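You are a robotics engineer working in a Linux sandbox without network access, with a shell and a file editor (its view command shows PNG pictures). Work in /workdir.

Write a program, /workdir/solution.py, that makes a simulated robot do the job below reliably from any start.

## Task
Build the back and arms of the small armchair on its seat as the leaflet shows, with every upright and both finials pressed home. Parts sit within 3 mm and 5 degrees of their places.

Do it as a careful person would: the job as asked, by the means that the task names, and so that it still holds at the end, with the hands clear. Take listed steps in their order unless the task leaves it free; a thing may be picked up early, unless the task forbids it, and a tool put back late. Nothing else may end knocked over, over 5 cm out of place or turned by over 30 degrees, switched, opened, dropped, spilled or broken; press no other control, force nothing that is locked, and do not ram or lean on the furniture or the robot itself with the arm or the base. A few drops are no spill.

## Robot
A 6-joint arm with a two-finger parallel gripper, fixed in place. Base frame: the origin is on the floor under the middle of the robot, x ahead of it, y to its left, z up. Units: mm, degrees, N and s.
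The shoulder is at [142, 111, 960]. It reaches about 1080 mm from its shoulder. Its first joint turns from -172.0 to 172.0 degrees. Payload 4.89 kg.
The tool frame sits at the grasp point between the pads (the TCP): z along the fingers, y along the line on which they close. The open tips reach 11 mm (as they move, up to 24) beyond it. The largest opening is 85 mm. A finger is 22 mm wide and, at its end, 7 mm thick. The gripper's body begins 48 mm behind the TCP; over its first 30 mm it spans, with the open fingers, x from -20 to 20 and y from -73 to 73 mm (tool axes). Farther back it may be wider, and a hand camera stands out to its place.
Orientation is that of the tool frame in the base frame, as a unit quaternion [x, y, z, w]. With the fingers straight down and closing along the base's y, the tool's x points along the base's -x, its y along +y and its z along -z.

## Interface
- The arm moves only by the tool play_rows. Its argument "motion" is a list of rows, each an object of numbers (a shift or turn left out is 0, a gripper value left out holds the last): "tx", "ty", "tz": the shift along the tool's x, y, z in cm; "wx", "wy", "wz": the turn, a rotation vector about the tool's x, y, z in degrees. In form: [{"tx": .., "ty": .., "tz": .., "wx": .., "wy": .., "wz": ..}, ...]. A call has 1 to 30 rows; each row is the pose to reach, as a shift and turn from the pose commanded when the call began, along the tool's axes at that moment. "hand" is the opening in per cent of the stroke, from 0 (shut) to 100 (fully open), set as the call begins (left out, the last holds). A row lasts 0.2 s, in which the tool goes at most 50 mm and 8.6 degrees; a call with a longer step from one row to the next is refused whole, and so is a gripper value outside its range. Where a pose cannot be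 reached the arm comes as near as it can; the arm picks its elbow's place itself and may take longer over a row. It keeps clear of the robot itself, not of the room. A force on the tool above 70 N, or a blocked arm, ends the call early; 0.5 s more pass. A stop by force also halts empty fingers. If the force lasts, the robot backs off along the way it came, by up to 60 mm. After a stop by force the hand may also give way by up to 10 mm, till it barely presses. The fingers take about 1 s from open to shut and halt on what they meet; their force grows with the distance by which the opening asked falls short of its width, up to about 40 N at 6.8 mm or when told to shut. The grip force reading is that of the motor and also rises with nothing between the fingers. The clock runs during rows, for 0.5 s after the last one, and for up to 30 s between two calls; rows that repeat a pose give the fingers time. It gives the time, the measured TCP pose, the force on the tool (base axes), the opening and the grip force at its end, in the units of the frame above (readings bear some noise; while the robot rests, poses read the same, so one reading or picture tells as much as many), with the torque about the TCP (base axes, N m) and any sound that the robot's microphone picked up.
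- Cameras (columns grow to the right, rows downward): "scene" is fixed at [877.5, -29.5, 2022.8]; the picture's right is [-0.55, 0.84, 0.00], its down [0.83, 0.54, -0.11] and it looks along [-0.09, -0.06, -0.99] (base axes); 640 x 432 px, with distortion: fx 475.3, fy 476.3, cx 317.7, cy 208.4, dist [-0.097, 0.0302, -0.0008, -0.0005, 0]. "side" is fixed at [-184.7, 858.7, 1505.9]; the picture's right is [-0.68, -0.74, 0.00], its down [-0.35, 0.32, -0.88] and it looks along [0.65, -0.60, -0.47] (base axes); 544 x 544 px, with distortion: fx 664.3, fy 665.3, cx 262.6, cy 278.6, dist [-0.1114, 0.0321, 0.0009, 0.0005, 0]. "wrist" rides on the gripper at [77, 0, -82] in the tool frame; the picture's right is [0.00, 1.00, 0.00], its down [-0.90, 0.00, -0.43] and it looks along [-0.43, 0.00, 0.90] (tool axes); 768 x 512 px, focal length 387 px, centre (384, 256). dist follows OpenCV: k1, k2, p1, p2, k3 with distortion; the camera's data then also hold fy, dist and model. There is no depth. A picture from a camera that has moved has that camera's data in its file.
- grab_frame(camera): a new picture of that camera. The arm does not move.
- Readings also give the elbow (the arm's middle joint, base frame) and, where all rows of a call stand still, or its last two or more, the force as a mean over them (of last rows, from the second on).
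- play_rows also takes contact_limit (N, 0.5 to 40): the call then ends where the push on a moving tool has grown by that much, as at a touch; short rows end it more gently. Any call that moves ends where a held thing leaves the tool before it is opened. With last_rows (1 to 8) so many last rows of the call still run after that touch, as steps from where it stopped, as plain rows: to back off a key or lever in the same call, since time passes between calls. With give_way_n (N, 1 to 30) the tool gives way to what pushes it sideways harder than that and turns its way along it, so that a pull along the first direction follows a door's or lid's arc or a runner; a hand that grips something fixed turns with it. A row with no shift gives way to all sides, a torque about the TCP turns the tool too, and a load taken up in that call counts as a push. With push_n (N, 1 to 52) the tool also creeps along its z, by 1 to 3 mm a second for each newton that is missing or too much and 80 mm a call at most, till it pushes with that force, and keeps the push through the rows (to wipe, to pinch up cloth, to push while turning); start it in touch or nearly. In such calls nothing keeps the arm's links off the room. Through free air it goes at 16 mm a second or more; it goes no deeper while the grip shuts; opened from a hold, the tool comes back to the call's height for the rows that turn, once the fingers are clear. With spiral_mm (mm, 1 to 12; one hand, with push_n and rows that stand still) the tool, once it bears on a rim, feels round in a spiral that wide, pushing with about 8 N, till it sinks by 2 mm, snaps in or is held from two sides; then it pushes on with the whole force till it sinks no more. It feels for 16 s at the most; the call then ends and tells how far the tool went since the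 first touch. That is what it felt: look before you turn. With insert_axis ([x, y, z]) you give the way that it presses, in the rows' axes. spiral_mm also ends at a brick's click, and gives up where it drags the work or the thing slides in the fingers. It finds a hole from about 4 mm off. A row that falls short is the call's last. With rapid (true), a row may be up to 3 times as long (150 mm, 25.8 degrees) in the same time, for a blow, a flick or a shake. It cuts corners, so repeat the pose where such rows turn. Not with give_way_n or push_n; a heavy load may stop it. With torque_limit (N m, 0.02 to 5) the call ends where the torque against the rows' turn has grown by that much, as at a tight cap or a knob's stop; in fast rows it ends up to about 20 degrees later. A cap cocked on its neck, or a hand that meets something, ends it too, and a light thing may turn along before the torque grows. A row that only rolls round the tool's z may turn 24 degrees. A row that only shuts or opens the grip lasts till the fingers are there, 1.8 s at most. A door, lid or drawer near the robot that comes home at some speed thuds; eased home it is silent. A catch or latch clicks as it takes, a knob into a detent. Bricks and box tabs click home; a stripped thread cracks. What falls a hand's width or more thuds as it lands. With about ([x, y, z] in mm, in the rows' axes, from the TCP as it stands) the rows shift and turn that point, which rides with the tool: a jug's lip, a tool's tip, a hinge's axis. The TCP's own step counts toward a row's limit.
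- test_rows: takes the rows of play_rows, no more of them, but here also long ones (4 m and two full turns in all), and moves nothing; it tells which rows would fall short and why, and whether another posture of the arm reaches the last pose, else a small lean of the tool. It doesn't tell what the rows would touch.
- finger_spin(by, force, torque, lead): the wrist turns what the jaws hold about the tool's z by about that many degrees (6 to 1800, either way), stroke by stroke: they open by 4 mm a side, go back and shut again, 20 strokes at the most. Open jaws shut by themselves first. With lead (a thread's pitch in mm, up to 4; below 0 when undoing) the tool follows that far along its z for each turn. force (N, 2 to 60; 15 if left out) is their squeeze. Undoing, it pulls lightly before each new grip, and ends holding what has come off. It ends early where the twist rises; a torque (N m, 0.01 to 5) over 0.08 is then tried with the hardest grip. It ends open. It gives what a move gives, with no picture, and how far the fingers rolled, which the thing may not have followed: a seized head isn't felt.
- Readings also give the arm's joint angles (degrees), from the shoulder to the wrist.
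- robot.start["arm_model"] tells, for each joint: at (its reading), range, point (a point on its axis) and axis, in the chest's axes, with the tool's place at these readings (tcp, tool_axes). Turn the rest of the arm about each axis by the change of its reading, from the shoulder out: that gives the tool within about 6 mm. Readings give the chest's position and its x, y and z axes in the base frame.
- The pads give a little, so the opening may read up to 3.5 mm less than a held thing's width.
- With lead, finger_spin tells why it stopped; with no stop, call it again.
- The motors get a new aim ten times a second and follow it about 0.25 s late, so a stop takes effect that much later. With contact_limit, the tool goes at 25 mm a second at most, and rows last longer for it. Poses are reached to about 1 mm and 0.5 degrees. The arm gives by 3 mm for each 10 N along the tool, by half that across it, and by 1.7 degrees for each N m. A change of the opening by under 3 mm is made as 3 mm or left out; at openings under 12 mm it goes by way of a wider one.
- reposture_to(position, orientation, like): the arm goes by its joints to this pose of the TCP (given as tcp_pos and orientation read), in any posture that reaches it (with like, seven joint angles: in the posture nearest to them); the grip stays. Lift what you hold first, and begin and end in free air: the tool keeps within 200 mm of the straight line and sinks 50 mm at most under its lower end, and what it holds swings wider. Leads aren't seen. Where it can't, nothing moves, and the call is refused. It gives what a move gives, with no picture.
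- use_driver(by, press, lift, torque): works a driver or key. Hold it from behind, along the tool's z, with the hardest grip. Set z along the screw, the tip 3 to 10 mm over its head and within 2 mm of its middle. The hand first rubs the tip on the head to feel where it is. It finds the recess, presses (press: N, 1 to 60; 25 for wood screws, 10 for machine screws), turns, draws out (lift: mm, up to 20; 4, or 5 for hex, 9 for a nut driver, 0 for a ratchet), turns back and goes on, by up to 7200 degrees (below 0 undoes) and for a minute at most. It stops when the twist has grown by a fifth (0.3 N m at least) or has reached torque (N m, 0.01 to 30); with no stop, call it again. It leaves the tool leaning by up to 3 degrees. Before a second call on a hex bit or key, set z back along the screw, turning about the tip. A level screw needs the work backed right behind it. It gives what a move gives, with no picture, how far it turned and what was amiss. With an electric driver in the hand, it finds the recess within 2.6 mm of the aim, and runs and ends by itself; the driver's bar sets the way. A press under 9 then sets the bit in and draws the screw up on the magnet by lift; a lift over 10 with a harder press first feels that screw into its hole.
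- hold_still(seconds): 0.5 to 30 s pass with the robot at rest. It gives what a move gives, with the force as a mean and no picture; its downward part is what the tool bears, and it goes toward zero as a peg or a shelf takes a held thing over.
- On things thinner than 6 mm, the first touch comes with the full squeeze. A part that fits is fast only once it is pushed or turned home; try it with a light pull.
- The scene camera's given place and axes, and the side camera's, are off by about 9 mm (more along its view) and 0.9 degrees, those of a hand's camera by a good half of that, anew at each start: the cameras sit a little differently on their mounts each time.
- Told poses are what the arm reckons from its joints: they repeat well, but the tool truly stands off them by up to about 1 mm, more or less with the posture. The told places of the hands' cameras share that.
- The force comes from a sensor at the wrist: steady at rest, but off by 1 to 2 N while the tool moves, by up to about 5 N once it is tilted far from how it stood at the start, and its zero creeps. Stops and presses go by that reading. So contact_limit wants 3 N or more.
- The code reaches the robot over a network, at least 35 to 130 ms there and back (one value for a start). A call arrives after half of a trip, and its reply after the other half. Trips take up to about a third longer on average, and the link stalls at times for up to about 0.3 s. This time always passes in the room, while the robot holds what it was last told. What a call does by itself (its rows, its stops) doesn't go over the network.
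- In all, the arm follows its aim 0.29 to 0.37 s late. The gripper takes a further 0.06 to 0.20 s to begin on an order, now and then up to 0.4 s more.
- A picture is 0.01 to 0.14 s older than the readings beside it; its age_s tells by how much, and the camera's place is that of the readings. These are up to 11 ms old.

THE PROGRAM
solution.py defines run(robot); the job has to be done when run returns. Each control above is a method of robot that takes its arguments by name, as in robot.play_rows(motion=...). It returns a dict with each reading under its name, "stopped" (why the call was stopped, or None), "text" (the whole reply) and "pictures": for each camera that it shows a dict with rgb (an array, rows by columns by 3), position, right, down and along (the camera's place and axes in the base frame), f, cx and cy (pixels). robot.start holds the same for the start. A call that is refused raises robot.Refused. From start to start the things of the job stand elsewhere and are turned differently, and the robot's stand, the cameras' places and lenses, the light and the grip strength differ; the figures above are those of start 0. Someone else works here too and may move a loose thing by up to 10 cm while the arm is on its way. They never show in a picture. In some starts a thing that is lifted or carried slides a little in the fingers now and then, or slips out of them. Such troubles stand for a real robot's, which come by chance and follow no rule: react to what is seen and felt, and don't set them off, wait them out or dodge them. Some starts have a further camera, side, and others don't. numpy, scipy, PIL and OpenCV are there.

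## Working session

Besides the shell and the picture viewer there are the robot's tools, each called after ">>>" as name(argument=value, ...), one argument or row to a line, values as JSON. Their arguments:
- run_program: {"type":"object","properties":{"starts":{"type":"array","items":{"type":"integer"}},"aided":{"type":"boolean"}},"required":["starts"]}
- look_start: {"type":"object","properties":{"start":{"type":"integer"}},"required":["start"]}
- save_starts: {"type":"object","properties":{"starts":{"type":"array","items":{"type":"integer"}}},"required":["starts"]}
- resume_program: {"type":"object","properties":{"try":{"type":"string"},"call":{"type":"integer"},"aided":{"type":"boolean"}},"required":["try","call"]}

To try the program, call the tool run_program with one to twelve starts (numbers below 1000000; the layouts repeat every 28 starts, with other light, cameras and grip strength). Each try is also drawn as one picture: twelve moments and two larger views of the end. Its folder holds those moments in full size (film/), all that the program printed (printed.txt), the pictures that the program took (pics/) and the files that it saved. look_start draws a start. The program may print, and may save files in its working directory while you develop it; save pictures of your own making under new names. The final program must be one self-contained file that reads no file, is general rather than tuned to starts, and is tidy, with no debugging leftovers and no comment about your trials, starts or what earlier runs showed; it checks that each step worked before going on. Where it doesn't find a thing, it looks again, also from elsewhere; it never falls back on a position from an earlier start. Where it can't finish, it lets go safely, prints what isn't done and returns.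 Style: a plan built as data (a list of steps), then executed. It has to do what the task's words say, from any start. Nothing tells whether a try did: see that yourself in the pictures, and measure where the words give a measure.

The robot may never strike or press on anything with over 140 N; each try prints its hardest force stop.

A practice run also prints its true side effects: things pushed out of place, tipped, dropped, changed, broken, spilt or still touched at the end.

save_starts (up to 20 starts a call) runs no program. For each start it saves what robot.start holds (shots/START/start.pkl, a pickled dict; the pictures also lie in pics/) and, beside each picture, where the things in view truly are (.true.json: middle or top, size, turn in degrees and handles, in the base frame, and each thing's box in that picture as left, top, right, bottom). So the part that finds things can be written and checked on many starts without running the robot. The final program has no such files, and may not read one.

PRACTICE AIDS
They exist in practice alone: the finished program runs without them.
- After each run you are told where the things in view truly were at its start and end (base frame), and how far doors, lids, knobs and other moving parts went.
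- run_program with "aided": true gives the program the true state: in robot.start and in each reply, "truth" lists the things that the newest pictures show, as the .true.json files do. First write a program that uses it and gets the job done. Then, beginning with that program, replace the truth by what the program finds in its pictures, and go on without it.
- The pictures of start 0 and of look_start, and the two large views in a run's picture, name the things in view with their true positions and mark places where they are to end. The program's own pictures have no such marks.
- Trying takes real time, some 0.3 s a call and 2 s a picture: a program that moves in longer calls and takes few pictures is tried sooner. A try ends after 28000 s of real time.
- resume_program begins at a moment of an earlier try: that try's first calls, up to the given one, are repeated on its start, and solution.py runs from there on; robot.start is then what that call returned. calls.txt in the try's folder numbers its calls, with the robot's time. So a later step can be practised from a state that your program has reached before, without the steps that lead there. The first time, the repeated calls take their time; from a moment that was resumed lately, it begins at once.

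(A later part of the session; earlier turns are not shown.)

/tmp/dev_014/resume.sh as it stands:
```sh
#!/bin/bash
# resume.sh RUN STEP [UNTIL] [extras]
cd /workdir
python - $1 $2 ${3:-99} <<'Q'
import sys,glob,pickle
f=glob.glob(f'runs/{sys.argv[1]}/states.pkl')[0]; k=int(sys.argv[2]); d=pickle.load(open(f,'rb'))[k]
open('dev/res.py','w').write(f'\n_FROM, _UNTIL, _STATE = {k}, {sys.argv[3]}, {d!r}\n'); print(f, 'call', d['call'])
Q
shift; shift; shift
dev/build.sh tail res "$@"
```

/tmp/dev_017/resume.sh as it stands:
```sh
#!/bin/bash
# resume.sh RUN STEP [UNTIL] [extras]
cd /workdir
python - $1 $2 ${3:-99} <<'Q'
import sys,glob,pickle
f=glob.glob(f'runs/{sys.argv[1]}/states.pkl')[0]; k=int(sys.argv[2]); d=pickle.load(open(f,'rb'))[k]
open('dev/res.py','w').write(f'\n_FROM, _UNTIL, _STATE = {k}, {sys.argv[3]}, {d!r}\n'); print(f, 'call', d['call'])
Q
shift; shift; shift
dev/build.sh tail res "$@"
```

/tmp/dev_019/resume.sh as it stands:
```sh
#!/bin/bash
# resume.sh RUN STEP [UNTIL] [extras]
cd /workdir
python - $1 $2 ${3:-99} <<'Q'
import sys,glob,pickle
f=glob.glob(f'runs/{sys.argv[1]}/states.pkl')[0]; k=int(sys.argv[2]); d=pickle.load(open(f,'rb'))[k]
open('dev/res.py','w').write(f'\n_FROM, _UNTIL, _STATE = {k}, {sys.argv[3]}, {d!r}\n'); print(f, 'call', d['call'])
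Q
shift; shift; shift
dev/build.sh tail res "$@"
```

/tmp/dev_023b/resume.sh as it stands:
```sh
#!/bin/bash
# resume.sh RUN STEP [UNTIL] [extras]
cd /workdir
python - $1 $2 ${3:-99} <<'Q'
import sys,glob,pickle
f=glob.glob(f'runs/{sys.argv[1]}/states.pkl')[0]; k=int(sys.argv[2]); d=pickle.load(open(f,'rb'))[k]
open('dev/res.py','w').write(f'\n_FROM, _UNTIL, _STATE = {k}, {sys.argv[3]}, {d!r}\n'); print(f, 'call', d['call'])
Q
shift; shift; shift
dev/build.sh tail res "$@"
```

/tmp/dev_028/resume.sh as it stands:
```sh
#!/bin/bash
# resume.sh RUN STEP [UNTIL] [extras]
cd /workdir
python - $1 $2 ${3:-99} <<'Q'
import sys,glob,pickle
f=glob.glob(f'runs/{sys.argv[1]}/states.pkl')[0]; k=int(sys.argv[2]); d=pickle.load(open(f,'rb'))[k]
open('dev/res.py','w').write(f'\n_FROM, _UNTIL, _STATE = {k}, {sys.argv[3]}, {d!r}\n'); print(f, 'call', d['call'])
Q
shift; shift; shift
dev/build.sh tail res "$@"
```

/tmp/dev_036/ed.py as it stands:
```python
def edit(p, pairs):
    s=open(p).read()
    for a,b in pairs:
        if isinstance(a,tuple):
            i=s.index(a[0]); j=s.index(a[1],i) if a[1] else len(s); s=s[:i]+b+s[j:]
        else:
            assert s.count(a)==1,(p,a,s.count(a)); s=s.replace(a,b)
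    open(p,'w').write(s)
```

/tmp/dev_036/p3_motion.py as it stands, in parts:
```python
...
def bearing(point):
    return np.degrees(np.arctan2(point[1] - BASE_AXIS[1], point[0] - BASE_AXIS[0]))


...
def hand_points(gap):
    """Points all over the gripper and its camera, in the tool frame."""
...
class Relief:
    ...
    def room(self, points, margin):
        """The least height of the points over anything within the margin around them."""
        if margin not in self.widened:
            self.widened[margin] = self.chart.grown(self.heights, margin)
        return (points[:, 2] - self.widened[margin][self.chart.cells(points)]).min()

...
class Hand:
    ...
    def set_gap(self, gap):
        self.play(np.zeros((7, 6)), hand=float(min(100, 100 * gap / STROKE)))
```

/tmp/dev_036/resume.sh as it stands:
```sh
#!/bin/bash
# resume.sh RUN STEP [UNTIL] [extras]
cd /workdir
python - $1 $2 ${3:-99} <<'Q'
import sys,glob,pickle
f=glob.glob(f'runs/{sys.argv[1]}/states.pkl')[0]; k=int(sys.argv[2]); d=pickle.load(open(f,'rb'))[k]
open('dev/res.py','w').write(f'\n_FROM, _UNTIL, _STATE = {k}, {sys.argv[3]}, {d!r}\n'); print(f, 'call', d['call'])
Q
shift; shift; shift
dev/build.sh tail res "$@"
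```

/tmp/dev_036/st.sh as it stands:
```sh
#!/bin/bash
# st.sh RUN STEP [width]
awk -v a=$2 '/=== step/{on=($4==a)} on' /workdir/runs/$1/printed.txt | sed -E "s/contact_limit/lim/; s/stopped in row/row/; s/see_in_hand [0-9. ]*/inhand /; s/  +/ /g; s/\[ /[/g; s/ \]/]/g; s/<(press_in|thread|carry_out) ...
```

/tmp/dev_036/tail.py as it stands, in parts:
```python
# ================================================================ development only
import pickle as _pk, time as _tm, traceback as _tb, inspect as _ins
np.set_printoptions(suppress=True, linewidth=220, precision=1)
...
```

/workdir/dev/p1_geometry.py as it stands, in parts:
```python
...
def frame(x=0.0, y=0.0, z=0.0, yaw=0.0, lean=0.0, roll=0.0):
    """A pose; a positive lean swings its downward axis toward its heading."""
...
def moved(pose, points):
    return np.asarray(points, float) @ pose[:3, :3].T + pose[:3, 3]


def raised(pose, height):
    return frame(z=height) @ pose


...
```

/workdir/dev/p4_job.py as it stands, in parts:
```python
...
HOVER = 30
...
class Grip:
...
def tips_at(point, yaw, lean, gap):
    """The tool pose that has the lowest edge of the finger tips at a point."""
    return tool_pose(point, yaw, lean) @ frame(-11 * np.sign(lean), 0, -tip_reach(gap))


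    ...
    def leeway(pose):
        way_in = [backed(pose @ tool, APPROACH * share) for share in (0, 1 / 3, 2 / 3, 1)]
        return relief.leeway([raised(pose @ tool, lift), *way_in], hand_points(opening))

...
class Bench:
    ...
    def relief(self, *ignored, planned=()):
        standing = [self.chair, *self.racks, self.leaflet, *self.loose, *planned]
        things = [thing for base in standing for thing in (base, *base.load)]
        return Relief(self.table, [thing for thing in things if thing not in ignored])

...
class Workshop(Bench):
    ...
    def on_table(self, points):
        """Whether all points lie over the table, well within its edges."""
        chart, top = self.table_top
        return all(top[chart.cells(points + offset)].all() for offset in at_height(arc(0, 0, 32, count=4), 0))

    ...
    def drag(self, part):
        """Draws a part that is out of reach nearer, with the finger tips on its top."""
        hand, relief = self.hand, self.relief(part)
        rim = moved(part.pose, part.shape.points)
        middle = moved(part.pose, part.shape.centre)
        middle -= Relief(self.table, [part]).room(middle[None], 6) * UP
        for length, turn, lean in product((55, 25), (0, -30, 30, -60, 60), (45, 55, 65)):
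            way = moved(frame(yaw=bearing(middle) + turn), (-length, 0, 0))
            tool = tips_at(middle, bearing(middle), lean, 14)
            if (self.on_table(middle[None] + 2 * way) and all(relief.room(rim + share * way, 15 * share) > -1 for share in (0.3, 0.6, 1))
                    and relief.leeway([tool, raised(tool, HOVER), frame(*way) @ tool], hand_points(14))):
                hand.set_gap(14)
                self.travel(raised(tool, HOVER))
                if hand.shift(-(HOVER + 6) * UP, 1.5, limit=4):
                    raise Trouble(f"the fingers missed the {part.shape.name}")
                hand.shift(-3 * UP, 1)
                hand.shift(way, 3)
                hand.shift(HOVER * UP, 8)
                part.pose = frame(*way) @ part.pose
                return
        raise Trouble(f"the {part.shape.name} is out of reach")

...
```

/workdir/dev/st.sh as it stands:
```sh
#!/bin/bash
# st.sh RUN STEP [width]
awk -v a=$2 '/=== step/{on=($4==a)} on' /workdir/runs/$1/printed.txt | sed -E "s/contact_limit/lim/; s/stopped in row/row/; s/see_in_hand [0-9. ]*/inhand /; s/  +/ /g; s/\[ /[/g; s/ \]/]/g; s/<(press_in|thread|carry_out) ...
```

View /workdir/pics/show.png

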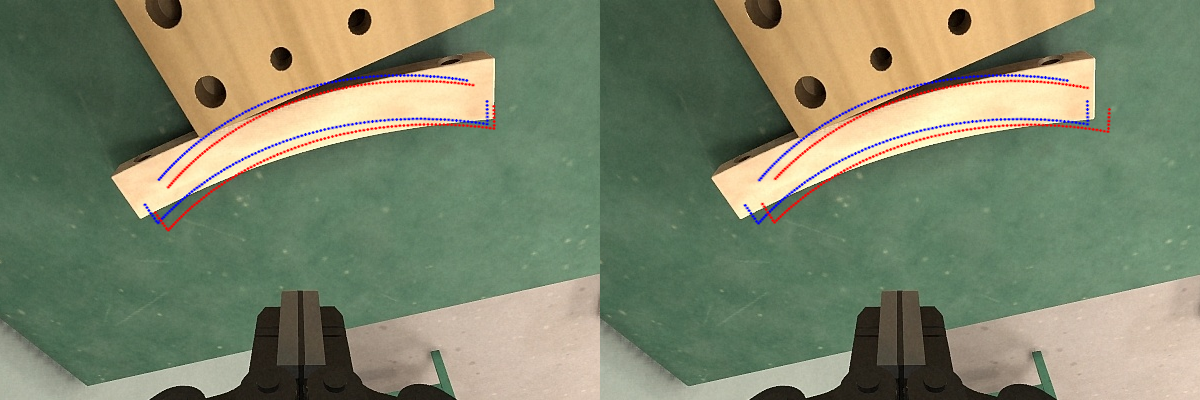

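```bash
cd /workdir && dev/st.sh 035_start5106 15 | cut -c1-220 | head -40
```

```text
[875] === step 15 put on crest rail t=1472
[877] fit#79 post_top back post moved [-1.7 0.4 0. 0. 0. 0.] share 1.00 yaw 0.0 true-fit [0.9 -0.9 -0.2] yaw -114.0 tilt 0
[879] fit#80 post_top back post moved [-1.8 -0. 0. 0. 0. 0.] share 1.00 yaw 0.0 true-fit [1.2 -0.4 -0.2] yaw -163.0 tilt 0
[881] fit#81 locate 1.00 0.10 crest rail moved [1.2 10.8 0.7 0. 0. -0.6] share 1.00 yaw -70.6 true-fit [-1. -0.2 -0.7] yaw -161.0 tilt 0
[882] set_gap<take<fetch hand: 37.6 [731.5 356.7 991.9] F [1.2 -0.7 0.3] M0.19 gap 32.0 0.1 
[884] fit#82 confirm crest rail moved [-0.6 -0.9 0. 0. 0. -0.] share 0.96 yaw -70.6 true-fit [0.1 -0.5 -0.7] yaw -161.0 tilt 0
[887] set_gap<take<fetch hand: 0.0 [806.1 265.4 776.5] F [0.1 -0.4 0.3] M0.11 gap 21.2 27.7 
[888] shift<lift<take lim: 6 [806.2 265.2 821.] F [-0. -0.2 -2.] M0.05 gap 20.7 27.7 
[891] glide<travel<slip_over [754.4 205.1 871.5] F [0.2 -0.6 -0.7] M0.07 gap 0.0 21.5 row 7: the held thing left the tool; the commanded pose is now t
[891] TROUBLE the hand was row 7: the held thing left the tool; the commanded pose is now the measured one in glide<travel<slip_over
[892] set_gap<free_hand hand: 0.0 [754.5 205.2 872.] F [0.3 -0.2 -0.1] M0.08 gap 0.0 22.5 
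[895] find tall rack [752. 132. 740. 6. -0. 0.] 0.88 
[895] find short rack [695.8 -392.1 740. -2. -0. 0.] 0.96 
[895] find crest rail [795.8 228. 740. -90. -0. 0.] 0.51 true-fit [0.2 -6. 7.] yaw 178.0 tilt 90
[898] fit#83 post_top back post moved [-1.6 0.5 0. 0. 0. 0.] share 0.96 yaw 0.0 true-fit [0.8 -1. -0.2] yaw -114.0 tilt 0
[900] fit#84 post_top back post moved [-1.8 -0.1 0. 0. 0. 0.] share 1.00 yaw 0.0 true-fit [1.1 -0.4 -0.2] yaw -163.0 tilt 0
[908] TROUBLE the crest rail isnt where it was seen in locate<outer<fetch
[908] fit#85 locate 0.27 0.12 crest rail moved [-7.2 -4.4 0.7 0. 0. 0.9] share 0.27 yaw -89.1 true-fit [4.4 -13.2 6.3] yaw 178.0 tilt 90
[911] find tall rack [752. 132. 740. 6. -0. 0.] 0.88 
[911] find short rack [695.8 -392.1 740. -2. -0. 0.] 0.96 
[911] find crest rail [795.8 228. 740. -90. -0. 0.] 0.51 true-fit [0.2 -6. 7.] yaw 178.0 tilt 90
[914] fit#86 post_top back post moved [-1.5 0.4 0. 0. 0. 0.] share 1.00 yaw 0.0 true-fit [0.6 -0.9 -0.2] yaw -114.0 tilt 0
[916] fit#87 post_top back post moved [-1.7 -0.1 0. 0. 0. 0.] share 1.00 yaw 0.0 true-fit [1. -0.3 -0.2] yaw -163.0 tilt 0
[924] TROUBLE the crest rail isnt where it was seen in locate<outer<fetch
[924] fit#88 locate 0.23 0.13 crest rail moved [-7.1 -15.1 0.7 0. 0. -1.5] share 0.23 yaw -91.5 true-fit [15.5 -13.1 6.3] yaw 178.0 tilt 90
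[927] find tall rack [752. 132. 740. 6. -0. 0.] 0.88 
[927] find short rack [695.8 -392.1 740. -2. -0. 0.] 0.96 
[927] find crest rail [795.8 228. 740. -90. -0. 0.] 0.51 true-fit [0.2 -6. 7.] yaw 178.0 tilt 90
[930] fit#89 post_top back post moved [-1.7 0.3 0. 0. 0. 0.] share 1.00 yaw 0.0 true-fit [0.9 -0.7 -0.2] yaw -114.0 tilt 0
[932] fit#90 post_top back post moved [-1.9 -0.2 0. 0. 0. 0.] share 1.00 yaw 0.0 true-fit [1.3 -0.3 -0.2] yaw -163.0 tilt 0
[940] TROUBLE the crest rail isnt where it was seen in locate<outer<fetch
[940] fit#91 locate 0.27 0.12 crest rail moved [-7.4 -5.2 0.7 0. 0. 0.9] share 0.27 yaw -89.1 true-fit [5.2 -13.4 6.3] yaw 178.0 tilt 90
[943] find tall rack [752. 132. 740. 6. -0. 0.] 0.88 
[943] find short rack [695.8 -392.1 740. -2. -0. 0.] 0.96 
[943] find crest rail [795.8 228. 740. -90. -0. 0.] 0.51 true-fit [0.2 -6. 7.] yaw 178.0 tilt 90
[946] fit#92 post_top back post moved [-1.8 0.6 0. 0. 0. 0.] share 1.00 yaw 0.0 true-fit [1. -1. -0.2] yaw -114.0 tilt 0
[948] fit#93 post_top back post moved [-1.9 0. 0. 0. 0. 0.] share 1.00 yaw 0.0 true-fit [1.2 -0.5 -0.2] yaw -163.0 tilt 0
[956] TROUBLE the crest rail isnt where it was seen in locate<outer<fetch
[956] fit#94 locate 0.23 0.12 crest rail moved [-7.4 -4.8 0.7 0. 0. 0.5] share 0.23 yaw -89.5 true-fit [4.9 -13.4 6.3] yaw 178.0 tilt 90
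[959] find tall rack [752. 132. 740. 6. -0. 0.] 0.88 
```

```bash
cd /workdir && dev/resume.sh 035_start5106 15 15
```

```text
runs/035_start5106/states.pkl call 875
```

>>> resume_program(
  try="runs/035_start5106",
  call=892,
  aided=true,
)

```text
start 5106: the program ran to its end; ended at 1742 s after 72 calls; force stops 0; side effects: none; picture: runs/041_start5106/film.png
truly, at the start (base frame, mm): chair arm middle [743.0, -547.0, 749.0], turned -88.0 degrees; chair arm middle [651.0, -676.0, 749.0], turned -63.0 degrees; curved crest rail middle [800.0, 282.0, 761.0], turned -161.0 degrees; back post middle [842.0, 162.0, 883.0], turned -86.0 degrees; back post middle [846.0, 106.0, 883.0], turned -86.0 degrees; long spindle middle [786.0, 158.0, 863.0], turned -86.0 degrees; long spindle middle [790.0, 102.0, 863.0], turned -86.0 degrees; long spindle middle [730.0, 154.0, 863.0], turned -86.0 degrees; long spindle middle [734.0, 98.0, 863.0], turned -86.0 degrees; long spindle middle [676.0, 122.0, 863.0], turned -86.0 degrees; arm stump middle [758.0, -368.0, 814.0], turned -93.0 degrees; arm stump middle [755.0, -424.0, 814.0], turned -93.0 degrees; short spindle middle [702.0, -366.0, 814.0], turned -93.0 degrees; short spindle middle [699.0, -422.0, 814.0], turned -93.0 degrees; ball finial middle [646.0, -363.0, 791.0], turned -93.0 degrees; ball finial middle [643.0, -419.0, 791.0], turned -93.0 degrees
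truly, at the end (base frame, mm): chair arm middle [709.0, -271.0, 876.0], turned -90.0 degrees; chair arm middle [709.0, -30.0, 876.0], turned -90.0 degrees; curved crest rail middle [796.0, 214.0, 768.0], turned 178.0 degrees; back post middle [797.0, -30.0, 882.0], turned -163.0 degrees; back post middle [798.0, -270.0, 882.0], turned -114.0 degrees; long spindle middle [814.0, -74.0, 861.0], turned -155.0 degrees; long spindle middle [814.0, -226.0, 861.0], turned -96.0 degrees; long spindle middle [822.0, -112.0, 861.0], turned -155.0 degrees; long spindle middle [822.0, -188.0, 861.0], turned -83.0 degrees; long spindle middle [824.0, -150.0, 861.0], turned -108.0 degrees; arm stump middle [632.0, -270.0, 812.0], turned -103.0 degrees; arm stump middle [632.0, -30.0, 812.0], turned -105.0 degrees; short spindle middle [715.0, -270.0, 812.0], turned -85.0 degrees; short spindle middle [715.0, -30.0, 812.0], turned -62.0 degrees; ball finial middle [646.0, -363.0, 791.0], turned -93.0 degrees; ball finial middle [643.0, -419.0, 791.0], turned -93.0 degrees
                                                                                                                                                                                                                                                                                                                                                                                                                                                                                                                                                                                                                                                                                                                                                                                                                                                                                                                                                                                                           
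.                                                                                                                                                                                                                                                                                                                                                                                                                                                                                                                                                                                                                                                                                                                                                                                                                                                                                                                                                                                                                                                                                                                                                                                                                                                                                                                                                                                                                                                                                                                                                            
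calls 947 real 130 cpu 26
```

```bash
cd /workdir && dev/st.sh 041_start5106 15 | cut -c1-220 | head -30
```

```text
[875] === step 15 put on crest rail t=0
[881] fit#0 post_top back post moved [-1.8 0.5 0. 0. 0. 0.] share 1.00 yaw 0.0 true-fit [1. -0.9 -0.2] yaw -114.0 tilt 0
[883] fit#1 post_top back post moved [-1.7 -0.3 0. 0. 0. 0.] share 1.00 yaw 0.0 true-fit [1.1 -0.2 -0.2] yaw -163.0 tilt 0
[890] TROUBLE the crest rail isnt where it was seen in locate<outer<find<fetch
[890] fit#2 locate 0.00 0.00 crest rail moved [197.7 -426.1 0.7 0. 0. 15.] share 0.00 yaw -55.0 true-fit [336.5 264.8 6.3] yaw 178.0 tilt 90
[893] find tall rack [752. 132. 740. 6. -0. 0.] 0.88 
[893] find short rack [695.8 -392.1 740. -2. -0. 0.] 0.96 
[893] find crest rail [796.2 228. 740. -92. -0. 0.] 0.51 true-fit [0.1 -6. 7.] yaw 178.0 tilt 90
[896] fit#3 post_top back post moved [-1.5 0.6 0. 0. 0. 0.] share 1.00 yaw 0.0 true-fit [0.6 -1. -0.2] yaw -114.0 tilt 0
[898] fit#4 post_top back post moved [-1.4 0. 0. 0. 0. 0.] share 1.00 yaw 0.0 true-fit [0.7 -0.5 -0.2] yaw -163.0 tilt 0
solution.py:1786: UserWarning: Gimbal lock detected. Setting third angle to zero since it is not possible to uniquely determine all angles.
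 _record(name + " " + " ".join(f"p[3]:.2f" for p in own[:2]), view, shape, before, out, share)
[900] fit#5 locate 0.14 0.76 crest rail moved [-7.1 0.6 37. -0.7 90. 0.7] share 0.76 yaw -91.2 true-fit [-0.6 -0.1 -1.] yaw 178.0 tilt 90
[900] TROUBLE the crest rail is out of reach in drag<find<fetch
[903] find tall rack [752. 132. 740. 6. -0. 0.] 0.88 
[903] find short rack [695.8 -392.1 740. -2. -0. 0.] 0.96 
solution.py:1082: UserWarning: Gimbal lock detected. Setting third angle to zero since it is not possible to uniquely determine all angles.
 pose, share = max((survey.find(sought[0]) for survey in surveys), key=lambda match: match[1])
[903] find crest rail [783.5 191. 776.3 88. -90. 0.] 0.60 true-fit [11.8 2. -0.3] yaw 178.0 tilt 90
[906] fit#6 post_top back post moved [-1.4 0.4 0. 0. 0. 0.] share 1.00 yaw 0.0 true-fit [0.6 -0.9 -0.2] yaw -114.0 tilt 0
[908] fit#7 post_top back post moved [-1.8 -0.2 0. 0. 0. 0.] share 1.00 yaw 0.0 true-fit [1.1 -0.2 -0.2] yaw -163.0 tilt 0
[913] fit#8 locate 0.23 0.90 crest rail moved [-0.7 -13.1 3.7 -0.7 0. 0.] share 0.90 yaw 88.7 true-fit [-1.2 -1.2 -1.] yaw 178.0 tilt 90
[913] TROUBLE the crest rail is out of reach in drag<find<fetch
[916] find tall rack [752. 132. 740. 6. -0. 0.] 0.88 
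[916] find short rack [695.8 -392.1 740. -2. -0. 0.] 0.95 
[916] find crest rail [783.5 191. 776.3 88. -90. 0.] 0.59 true-fit [11.8 2. -0.3] yaw 178.0 tilt 90
[919] fit#9 post_top back post moved [-1.4 0.2 0. 0. 0. 0.] share 0.96 yaw 0.0 true-fit [0.6 -0.7 -0.2] yaw -114.0 tilt 0
[921] fit#10 post_top back post moved [-1.8 -0.1 0. 0. 0. 0.] share 1.00 yaw 0.0 true-fit [1.2 -0.4 -0.2] yaw -163.0 tilt 0
[926] fit#11 locate 0.23 0.86 crest rail moved [-0.7 -13.3 3.6 -0.7 0. 0.] share 0.86 yaw 88.7 true-fit [-1.4 -1.2 -1.] yaw 178.0 tilt 90
[926] TROUBLE the crest rail is out of reach in drag<find<fetch
```

```bash
cd /workdir && python - <<'P'
import sys; sys.path.insert(0,'dev')
from ed import edit
edit('dev/p4_job.py',[
('''        """Draws a part that is out of reach nearer, with the finger tips on its top."""''',
 '''        """Draws a part that is out of reach or hemmed in nearer, with the finger tips on its top."""'''),
(('''        for length, turn, lean in product((55, 25)''','''                hand.set_gap(14)'''),
'''        for length, turn, lean in product((55, 25), (0, -30, 30, -60, 60, -90, 90), (0, 15, 30, 45, 55)):
            way = moved(frame(yaw=bearing(middle) + turn), (-length, 0, 0))
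            tool = tips_at(middle, bearing(middle), lean, 14)
            clear = all(relief.room(rim + share * way, 15 * share) > -1 for share in (0.3, 0.6, 1))
            if clear and self.on_table(middle[None] + 2 * way) and relief.leeway(
                    [tool, raised(tool, HOVER), frame(*way) @ tool], hand_points(14)):
'''),
])
P
sed -i 's/^import pickle as _pk/import warnings as _wn; _wn.simplefilter("ignore")\nimport pickle as _pk/' dev/tail.py
sed -i 's/    print(("." + " " \* 1500 + "\\n") \* 2, end="")/    print(("." + " " * 700 + "\\n") * 3, end="")/' dev/tail.py
dev/resume.sh 035_start5106 15 15
```

```text
runs/035_start5106/states.pkl call 875
```

>>> resume_program(
  try="runs/035_start5106",
  call=892,
  aided=true,
)

```text
start 5106: the program ran to its end; ended at 2596 s after 405 calls; force stops 0; side effects: none; picture: runs/042_start5106/film.png
truly, at the start (base frame, mm): chair arm middle [743.0, -547.0, 749.0], turned -88.0 degrees; chair arm middle [651.0, -676.0, 749.0], turned -63.0 degrees; curved crest rail middle [800.0, 282.0, 761.0], turned -161.0 degrees; back post middle [842.0, 162.0, 883.0], turned -86.0 degrees; back post middle [846.0, 106.0, 883.0], turned -86.0 degrees; long spindle middle [786.0, 158.0, 863.0], turned -86.0 degrees; long spindle middle [790.0, 102.0, 863.0], turned -86.0 degrees; long spindle middle [730.0, 154.0, 863.0], turned -86.0 degrees; long spindle middle [734.0, 98.0, 863.0], turned -86.0 degrees; long spindle middle [676.0, 122.0, 863.0], turned -86.0 degrees; arm stump middle [758.0, -368.0, 814.0], turned -93.0 degrees; arm stump middle [755.0, -424.0, 814.0], turned -93.0 degrees; short spindle middle [702.0, -366.0, 814.0], turned -93.0 degrees; short spindle middle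 [699.0, -422.0, 814.0], turned -93.0 degrees; ball finial middle [646.0, -363.0, 791.0], turned -93.0 degrees; ball finial middle [643.0, -419.0, 791.0], turned -93.0 degrees
truly, at the end (base frame, mm): chair arm middle [708.0, -271.0, 876.0], turned -90.0 degrees; chair arm middle [709.0, -31.0, 876.0], turned -90.0 degrees; curved crest rail middle [803.0, -152.0, 983.0], turned -90.0 degrees; back post middle [797.0, -31.0, 882.0], turned -163.0 degrees; back post middle [797.0, -271.0, 882.0], turned -114.0 degrees; long spindle middle [813.0, -76.0, 861.0], turned -156.0 degrees; long spindle middle [813.0, -228.0, 861.0], turned -96.0 degrees; long spindle middle [821.0, -114.0, 861.0], turned -155.0 degrees; long spindle middle [821.0, -190.0, 861.0], turned -84.0 degrees; long spindle middle [823.0, -152.0, 861.0], turned -109.0 degrees; arm stump middle [632.0, -270.0, 812.0], turned -103.0 degrees; arm stump middle [633.0, -30.0, 812.0], turned -106.0 degrees; short spindle middle [715.0, -271.0, 812.0], turned -86.0 degrees; short spindle middle [715.0, -31.0, 812.0], turned -62.0 degrees; ball finial middle [646.0, -363.0, 791.0], turned -93.0 degrees; ball finial middle [643.0, -419.0, 791.0], turned -93.0 degrees
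t rail moved [-0.1  0.4  0.   1.3 -0.   0.2] share 0.97 yaw 0.4 true-fit [-0.8 -0.3 -4. ] yaw -90.0 tilt 0
[1275] level 5.6
[1276]    set_gap<let_go<thread {'hand': 37.6} [ 821.  -149.8 1006.1] F [ 0.3 -0.5 -0.6] M0.03 gap 32.5 0.0   
[1278] fit#47 thread crest rail moved [-2.5 -1.3  0.   0.   0.   0.3] share 0.86 yaw 0.6 true-fit [-0.7 -1.3 -0.7] yaw -90.0 tilt 2
.                                                                                                                                                                                                                                                                                                                                                                                                                                                                                                                                                                                                                                                                                                                            
.                                                                                                                                                                                                                                                                                                                                                                                                                                                                                                                                                                                                                                                                                                                            
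.                                                                                                                                                                                                                                                                                                                                                                                                                                                                                                                                                                                                                                                                                                                            
calls 1280 real 655 cpu 36
```

```bash
cd /workdir && dev/st.sh 042_start5106 15 | grep -v post_top | cut -c1-200 | head -70
```

```text
[875] === step 15 put on crest rail t=0
[890] TROUBLE the crest rail isnt where it was seen in locate<outer<find<fetch
[890] fit#2 locate 0.00 0.00 crest rail moved [197.7 -426.1 0.7 0. 0. 15.] share 0.00 yaw -55.0 true-fit [336.5 264.8 6.3] yaw 178.0 tilt 90
[893] find tall rack [752. 132. 740. 6. -0. 0.] 0.88 
[893] find short rack [695.8 -392.1 740. -2. -0. 0.] 0.96 
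[893] find crest rail [796.2 228. 740. -92. -0. 0.] 0.51 true-fit [0.1 -6. 7.] yaw 178.0 tilt 90
[900] fit#5 locate 0.17 0.74 crest rail moved [-7.1 0.6 37. -0.7 90. 0.7] share 0.74 yaw -91.1 true-fit [-0.6 -0.1 -1.] yaw 178.0 tilt 90
[901] set_gap<drag<find hand: 16.5 [757.3 151.2 991.7] F [-0.6 -0.3 -1.1] M0.09 gap 13.9 0.1 
[907] shift<drag<find lim: 4 [797.2 214.1 785.5] F [0.4 0.1 0.4] M0.04 gap 13.9 0.0 row 25: touch 
[908] shift<drag<find [797.2 214.1 785.4] F [-1.8 -0.4 6.1] M0.01 gap 13.9 0.0 
[909] shift<drag<find [783. 265.8 785.1] F [1.4 -2.6 5.9] M0.04 gap 13.9 0.2 
[910] shift<drag<find [782. 267.1 812.] F [0.1 0. -0.5] M0.04 gap 13.9 0.0 
[912] fit#6 locate 0.34 1.00 crest rail moved [0. 0.5 0.7 0. 0. -0.] share 1.00 yaw -91.1 true-fit [0.3 -0.2 -1.] yaw 179.0 tilt 90
[913] set_gap<take<relocate hand: 63.5 [746.9 194. 1001.] F [-0.8 -0.1 -2.] M0.22 gap 54.1 0.0 
[915] fit#7 confirm crest rail moved [0. 0.1 0.1 -0. 0. 0.] share 0.68 yaw -91.1 true-fit [0.1 -0.1 -1.] yaw 179.0 tilt 90
[920] set_gap<take<relocate hand: 0.0 [781.7 266.1 767.2] F [0.3 -0.1 -0.1] M0.03 gap 42.0 27.6 
[921] shift<lift<take lim: 6 [781.3 266. 811.8] F [0.1 -0.4 -1.7] M0.04 gap 42.0 27.6 
[923] shift<put_down<relocate lim: 6 [752.3 301.2 777.4] F [2.5 -0.4 0.6] M0.34 gap 42.0 27.6 
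[924] shift<put_down<relocate lim: 6 [751.5 301. 776.2] F [2.6 -0.5 2.1] M0.33 gap 42.0 27.5 row 5: touch 
[925] shift<put_down<relocate [751.4 301. 782.9] F [2.8 -0.4 -0.2] M0.32 gap 42.0 27.4 
[926] set_gap<let_go<put_down hand: 63.5 [751.4 301. 782.9] F [2.6 -0.6 1.] M0.29 gap 54.4 0.1 
[930] fit#8 locate 0.20 0.90 crest rail moved [35.8 0.7 27.8 -0. 60. 0.] share 0.90 yaw -68.2 true-fit [-0.3 -0.9 -1.] yaw -158.0 tilt 90
[931] set_gap<take<relocate hand: 63.5 [689.7 375.4 1016.8] F [0.9 -0.4 -0.6] M0.11 gap 54.4 0.1 
[933] fit#9 confirm crest rail moved [0. 0.3 0.3 0. 0. -0.] share 0.76 yaw -68.2 true-fit [-0.8 -0.8 -1.] yaw -158.0 tilt 90
[938] set_gap<take<relocate hand: 0.0 [770.6 258.1 766.9] F [0.6 -0.3 0.1] M0.06 gap 42.0 27.6 
[939] shift<lift<take lim: 6 [770.1 257.8 811.8] F [-0. -0.4 -2.2] M0.06 gap 42.0 27.2 
[945] shift<put_down<relocate lim: 6 [752.3 261.6 777.4] F [2.6 -0.3 0.7] M0.35 gap 42.0 27.6 
[946] shift<put_down<relocate lim: 6 [752.3 261.7 776.2] F [3.1 -0.4 2.] M0.35 gap 42.0 27.4 row 5: touch 
[947] shift<put_down<relocate [752.2 261.4 782.6] F [2.7 -0.5 0.1] M0.28 gap 42.0 27.5 
[948] set_gap<let_go<put_down hand: 63.5 [752.2 261.4 782.5] F [2.6 -0.3 1.2] M0.26 gap 54.4 0.0 
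[952] fit#10 locate 0.15 0.92 crest rail moved [18.6 3.3 17.9 14. 59.6 -8.1] share 0.92 yaw -86.5 true-fit [-0.8 -1. -1.] yaw -177.0 tilt 90
[953] set_gap<take<relocate hand: 63.5 [694.7 338.2 1015.9] F [1.1 -0.7 -0.2] M0.14 gap 54.4 0.1 
[955] fit#11 confirm crest rail moved [0. 3. 0.5 0. 0. -0.] share 0.87 yaw -86.5 true-fit [-3.7 -0.6 -1.] yaw -177.0 tilt 90
[959] set_gap<take<relocate hand: 0.0 [762. 235.3 766.7] F [-0.1 -0.1 -0.1] M0.01 gap 42.0 27.9 
[960] shift<lift<take lim: 6 [761.8 235.4 812.4] F [0.1 -0.3 -2.2] M0.02 gap 42.0 27.8 
[966] shift<put_down<relocate lim: 6 [752.7 261.4 777.4] F [2.4 -0.6 0.1] M0.28 gap 42.0 27.5 
[967] shift<put_down<relocate lim: 6 [752.6 261.6 776.3] F [2.3 -0.5 1.9] M0.31 gap 42.0 27.7 row 4: touch 
[968] shift<put_down<relocate [752.7 261.2 783.1] F [2.6 -0.3 0.1] M0.29 gap 42.0 27.4 
[969] set_gap<let_go<put_down hand: 63.5 [752.7 261.2 783.1] F [2.7 -0.1 1.2] M0.25 gap 54.4 0.0 
[973] fit#12 locate 0.23 0.90 crest rail moved [19.2 4.5 18.2 13.7 59.6 -7.9] share 0.90 yaw -86.2 true-fit [-0.2 -0.7 -1.] yaw -176.0 tilt 90
[974] set_gap<take<relocate hand: 63.5 [694.4 338.1 1016.1] F [1.3 -0.2 -0.2] M0.16 gap 54.4 0.1 
[976] fit#13 confirm crest rail moved [0. 2.6 0.7 0. 0. 0.] share 0.57 yaw -86.2 true-fit [-2.8 -0.2 -1.] yaw -176.0 tilt 90
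[981] set_gap<take<relocate hand: 0.0 [762.1 235.1 767.6] F [-0.1 -0.2 -0.6] M0.01 gap 42.0 27.5 
[982] shift<lift<take lim: 6 [762.5 234.7 812.5] F [0.4 -0.3 -2.2] M0.08 gap 42.0 27.3 
[988] shift<put_down<relocate lim: 6 [751.5 261.7 777.7] F [2.6 -0.5 0.2] M0.30 gap 42.0 27.9 
[989] shift<put_down<relocate lim: 6 [751.7 261.9 776.4] F [2.4 -0.6 1.6] M0.31 gap 42.0 27.9 row 4: touch 
[990] shift<put_down<relocate [751.4 261.5 783.2] F [2.5 -0.7 -0.2] M0.30 gap 42.0 27.5 
[991] set_gap<let_go<put_down hand: 63.5 [751.5 261.5 783.2] F [2.5 -0.4 1.1] M0.25 gap 54.4 0.0 
[995] fit#14 locate 0.12 0.90 crest rail moved [18.1 3.2 17.6 12.8 59.7 -7.4] share 0.90 yaw -85.2 true-fit [-0.9 -0.5 -1.] yaw -175.0 tilt 90
[996] set_gap<take<relocate hand: 63.5 [694.3 338.4 1016.2] F [1.1 -0.2 -0.3] M0.12 gap 54.4 0.0 
[998] fit#15 confirm crest rail moved [0. 0.6 1. 0. 0. 0.] share 0.67 yaw -85.2 true-fit [-1.6 0.5 -1.] yaw -175.0 tilt 90
[1001] set_gap<take<relocate hand: 0.0 [759.8 235.9 767.4] F [0. -0.3 -0.2] M0.03 gap 42.0 27.3 
[1002] shift<lift<take lim: 6 [759. 235.9 812.2] F [-0. -0.5 -2.1] M0.04 gap 42.0 27.5 
[1008] shift<put_down<relocate lim: 6 [752.2 261.3 777.8] F [2.4 -0.2 0.6] M0.31 gap 42.0 27.6 
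[1009] shift<put_down<relocate lim: 6 [752.3 261.1 776.3] F [2. -0.7 2.2] M0.32 gap 42.0 27.3 row 5: touch 
[1010] shift<put_down<relocate [752.3 261. 782.9] F [2.3 -0.6 0.] M0.29 gap 42.0 27.2 
[1011] set_gap<let_go<put_down hand: 63.5 [752.3 261. 782.9] F [2.4 -0.5 1.1] M0.28 gap 54.4 0.2 
[1015] fit#16 locate 0.23 0.89 crest rail moved [18.7 4.8 17.9 11.8 59.7 -6.8] share 0.89 yaw -84.1 true-fit [-0.1 -0.5 -1.] yaw -174.0 tilt 90
[1016] set_gap<take<relocate hand: 63.5 [694. 338. 1015.7] F [0.9 -0.5 -0.1] M0.09 gap 54.4 0.1 
[1018] fit#17 confirm crest rail moved [0. 1. 1.1 0. 0. -0.] share 0.75 yaw -84.1 true-fit [-1.2 0.5 -1.] yaw -174.0 tilt 90
[1021] set_gap<take<relocate hand: 0.0 [762.4 235.5 767.1] F [-0.3 0.2 -0.1] M0.04 gap 42.0 27.4 
[1022] shift<lift<take lim: 6 [762.4 235.5 811.9] F [-0.1 -0.5 -2.2] M0.09 gap 42.0 27.7 
[1028] shift<put_down<relocate lim: 6 [752. 261.2 777.6] F [2.7 -0.6 0.2] M0.33 gap 42.0 27.8 
[1029] shift<put_down<relocate lim: 6 [752. 261.1 776.3] F [2.6 -0.7 1.9] M0.34 gap 42.0 27.5 row 4: touch 
[1030] shift<put_down<relocate [751.8 261.9 783.1] F [2.7 -0.4 -0.2] M0.27 gap 42.0 27.8 
[1031] set_gap<let_go<put_down hand: 63.5 [751.8 261.9 783.] F [2.6 -0.3 0.9] M0.27 gap 54.7 0.0 
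[1032] TROUBLE the crest rail cant be stood up in find<fetch<carry_out
[1035] find tall rack [752. 128. 740. 6. -0. 0.] 0.92 
[1035] find short rack [695.8 -392.1 740. -2. -0. 0.] 0.96 
[1035] find crest rail [761.7 251.8 740. -80. -0. 0.] 0.72 true-fit [-3.1 -6.9 7.] yaw -174.0 tilt 90
```

```bash
cd /workdir && dev/st.sh 042_start5106 15 | grep -E "locate|TROUBLE|let_go" | cut -c1-200 | tail -32; ls runs/042_start5106/film runs/042_start5106/pics | head -30
```

```text
[1108] fit#26 locate 0.13 0.81 crest rail moved [29.7 6.4 24.2 15.7 59.5 -9.1] share 0.81 yaw -88.4 true-fit [-0.1 -1.9 -1.] yaw -179.0 tilt 90
[1123] fit#27 locate 0.13 0.94 crest rail moved [0. 1.6 1.5 -0.4 0. 0.] share 0.94 yaw -87.9 true-fit [-0.2 -0.3 -1.] yaw -178.0 tilt 90
[1124] set_gap<take<relocate hand: 63.5 [707.9 274.7 1011.5] F [0.9 -0.6 0.3] M0.14 gap 54.4 0.0 
[1129] set_gap<take<relocate hand: 0.0 [712.5 234.9 766.9] F [0.3 -0.7 -0.1] M0.09 gap 42.0 27.9 
[1132] shift<put_down<relocate lim: 6 [712.5 260.7 777.4] F [2.4 -0.8 0.4] M0.34 gap 42.0 27.5 
[1133] shift<put_down<relocate lim: 6 [712.2 261.5 776.4] F [2.6 -1. 2.1] M0.34 gap 42.0 27.7 row 4: touch 
[1134] shift<put_down<relocate [712.3 261.3 783.] F [2.6 -0.7 -0.] M0.30 gap 42.0 27.6 
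[1135] set_gap<let_go<put_down hand: 63.5 [712.2 261.3 782.9] F [2.6 -0.5 1.2] M0.30 gap 54.4 0.1 
[1139] fit#29 locate 0.19 0.90 crest rail moved [25.6 2. 21.9 1.2 60. -0.7] share 0.90 yaw -71.4 true-fit [-0.4 -1. -1.] yaw -162.0 tilt 90
[1140] set_gap<take<relocate hand: 63.5 [652.8 338. 1016.6] F [0.8 -0.8 0.1] M0.12 gap 54.4 0.1 
[1147] set_gap<take<relocate hand: 0.0 [726.1 228.9 767.8] F [-0.5 -0.9 1.9] M0.11 gap 42.0 27.8 
[1154] shift<put_down<relocate lim: 6 [712.1 261.5 777.4] F [2.5 -0.8 0.7] M0.37 gap 42.0 27.6 
[1155] shift<put_down<relocate lim: 6 [712. 261.4 776.4] F [2.4 -1.1 2.] M0.38 gap 42.0 27.5 row 4: touch 
[1156] shift<put_down<relocate [712.2 261.3 782.8] F [2.2 -0.7 0.1] M0.28 gap 42.0 27.4 
[1157] set_gap<let_go<put_down hand: 63.5 [712.2 261.2 782.8] F [2.3 -0.7 1.2] M0.28 gap 54.4 0.1 
[1161] fit#31 locate 0.19 0.83 crest rail moved [24.2 -0.8 21.1 0.1 60. -0.] share 0.83 yaw -70.1 true-fit [-0.6 -0.7 -1.] yaw -160.0 tilt 90
[1162] set_gap<take<relocate hand: 63.5 [652.7 337.3 1016.] F [1.1 -0.8 -0.1] M0.14 gap 54.4 0.0 
[1169] set_gap<take<relocate hand: 0.0 [725.8 229.8 766.9] F [-0.2 -0.5 0.1] M0.05 gap 42.0 27.9 
[1176] shift<put_down<relocate lim: 6 [712.4 261.6 777.2] F [2.4 -0.9 0.7] M0.31 gap 42.0 27.9 
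[1177] shift<put_down<relocate lim: 6 [712.4 261.6 776.4] F [2.4 -0.8 2.3] M0.32 gap 42.0 27.5 row 4: touch 
[1178] shift<put_down<relocate [712.6 261.4 783.2] F [2.7 -0.9 0.] M0.32 gap 42.0 27.7 
[1179] set_gap<let_go<put_down hand: 63.5 [712.6 261.4 783.1] F [2.9 -0.8 1.2] M0.34 gap 54.4 0.2 
[1180] TROUBLE the crest rail cant be stood up in find<fetch<carry_out
[1190] fit#35 locate 0.20 0.88 crest rail moved [-4.2 -5.8 37. 0.3 90. -0.3] share 0.88 yaw -72.3 true-fit [-0.6 -0.5 -1.] yaw -163.0 tilt 90
[1191] set_gap<take<relocate hand: 63.5 [670.2 309.3 992.1] F [0.9 -0.8 0.2] M0.14 gap 54.4 0.0 
[1197] set_gap<take<relocate hand: 0.0 [753.6 229.9 768.8] F [-0.2 -0.7 0.1] M0.07 gap 42.0 27.7 
[1204] shift<put_down<relocate lim: 6 [739.2 272.3 778.6] F [2.6 -0.8 0.5] M0.30 gap 42.0 27.5 
[1205] shift<put_down<relocate lim: 6 [739.2 272.3 776.2] F [2.4 -0.8 2.7] M0.34 gap 42.0 27.8 row 5: touch 
[1206] shift<put_down<relocate [739.4 272.1 782.9] F [2.6 -0.6 0.1] M0.26 gap 42.0 27.3 
[1207] set_gap<let_go<put_down hand: 63.5 [739.5 272.1 783.2] F [2.9 -0.6 0.8] M0.30 gap 54.7 0.3 
[1211] fit#37 locate 0.93 0.14 crest rail moved [12.8 0.3 -27.4 -0.7 -30. 2.6] share 0.93 yaw -67.4 true-fit [-0.9 0.5 -0.7] yaw -158.0 tilt 0
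[1276] set_gap<let_go hand: 37.6 [821. -149.8 1006.1] F [0.3 -0.5 -0.6] M0.03 gap 32.5 0.0 
runs/042_start5106/film:
00_1511s.png
01_1561s.png
02_1646s.png
03_1734s.png
04_1831s.png
05_1929s.png
06_2073s.png
07_2182s.png
08_2298s.png
09_2387s.png
10_2514s.png
11_2596s.png

runs/042_start5106/pics:
1012_wrist.json
1012_wrist.png
1015_wrist.json
1015_wrist.png
1034_wrist.json
1034_wrist.png
1038_wrist.json
1038_wrist.png
1056_wrist.json
1056_wrist.png
1059_wrist.json
1059_wrist.png
1079_wrist.json
1079_wrist.png
1082_wrist.json
```

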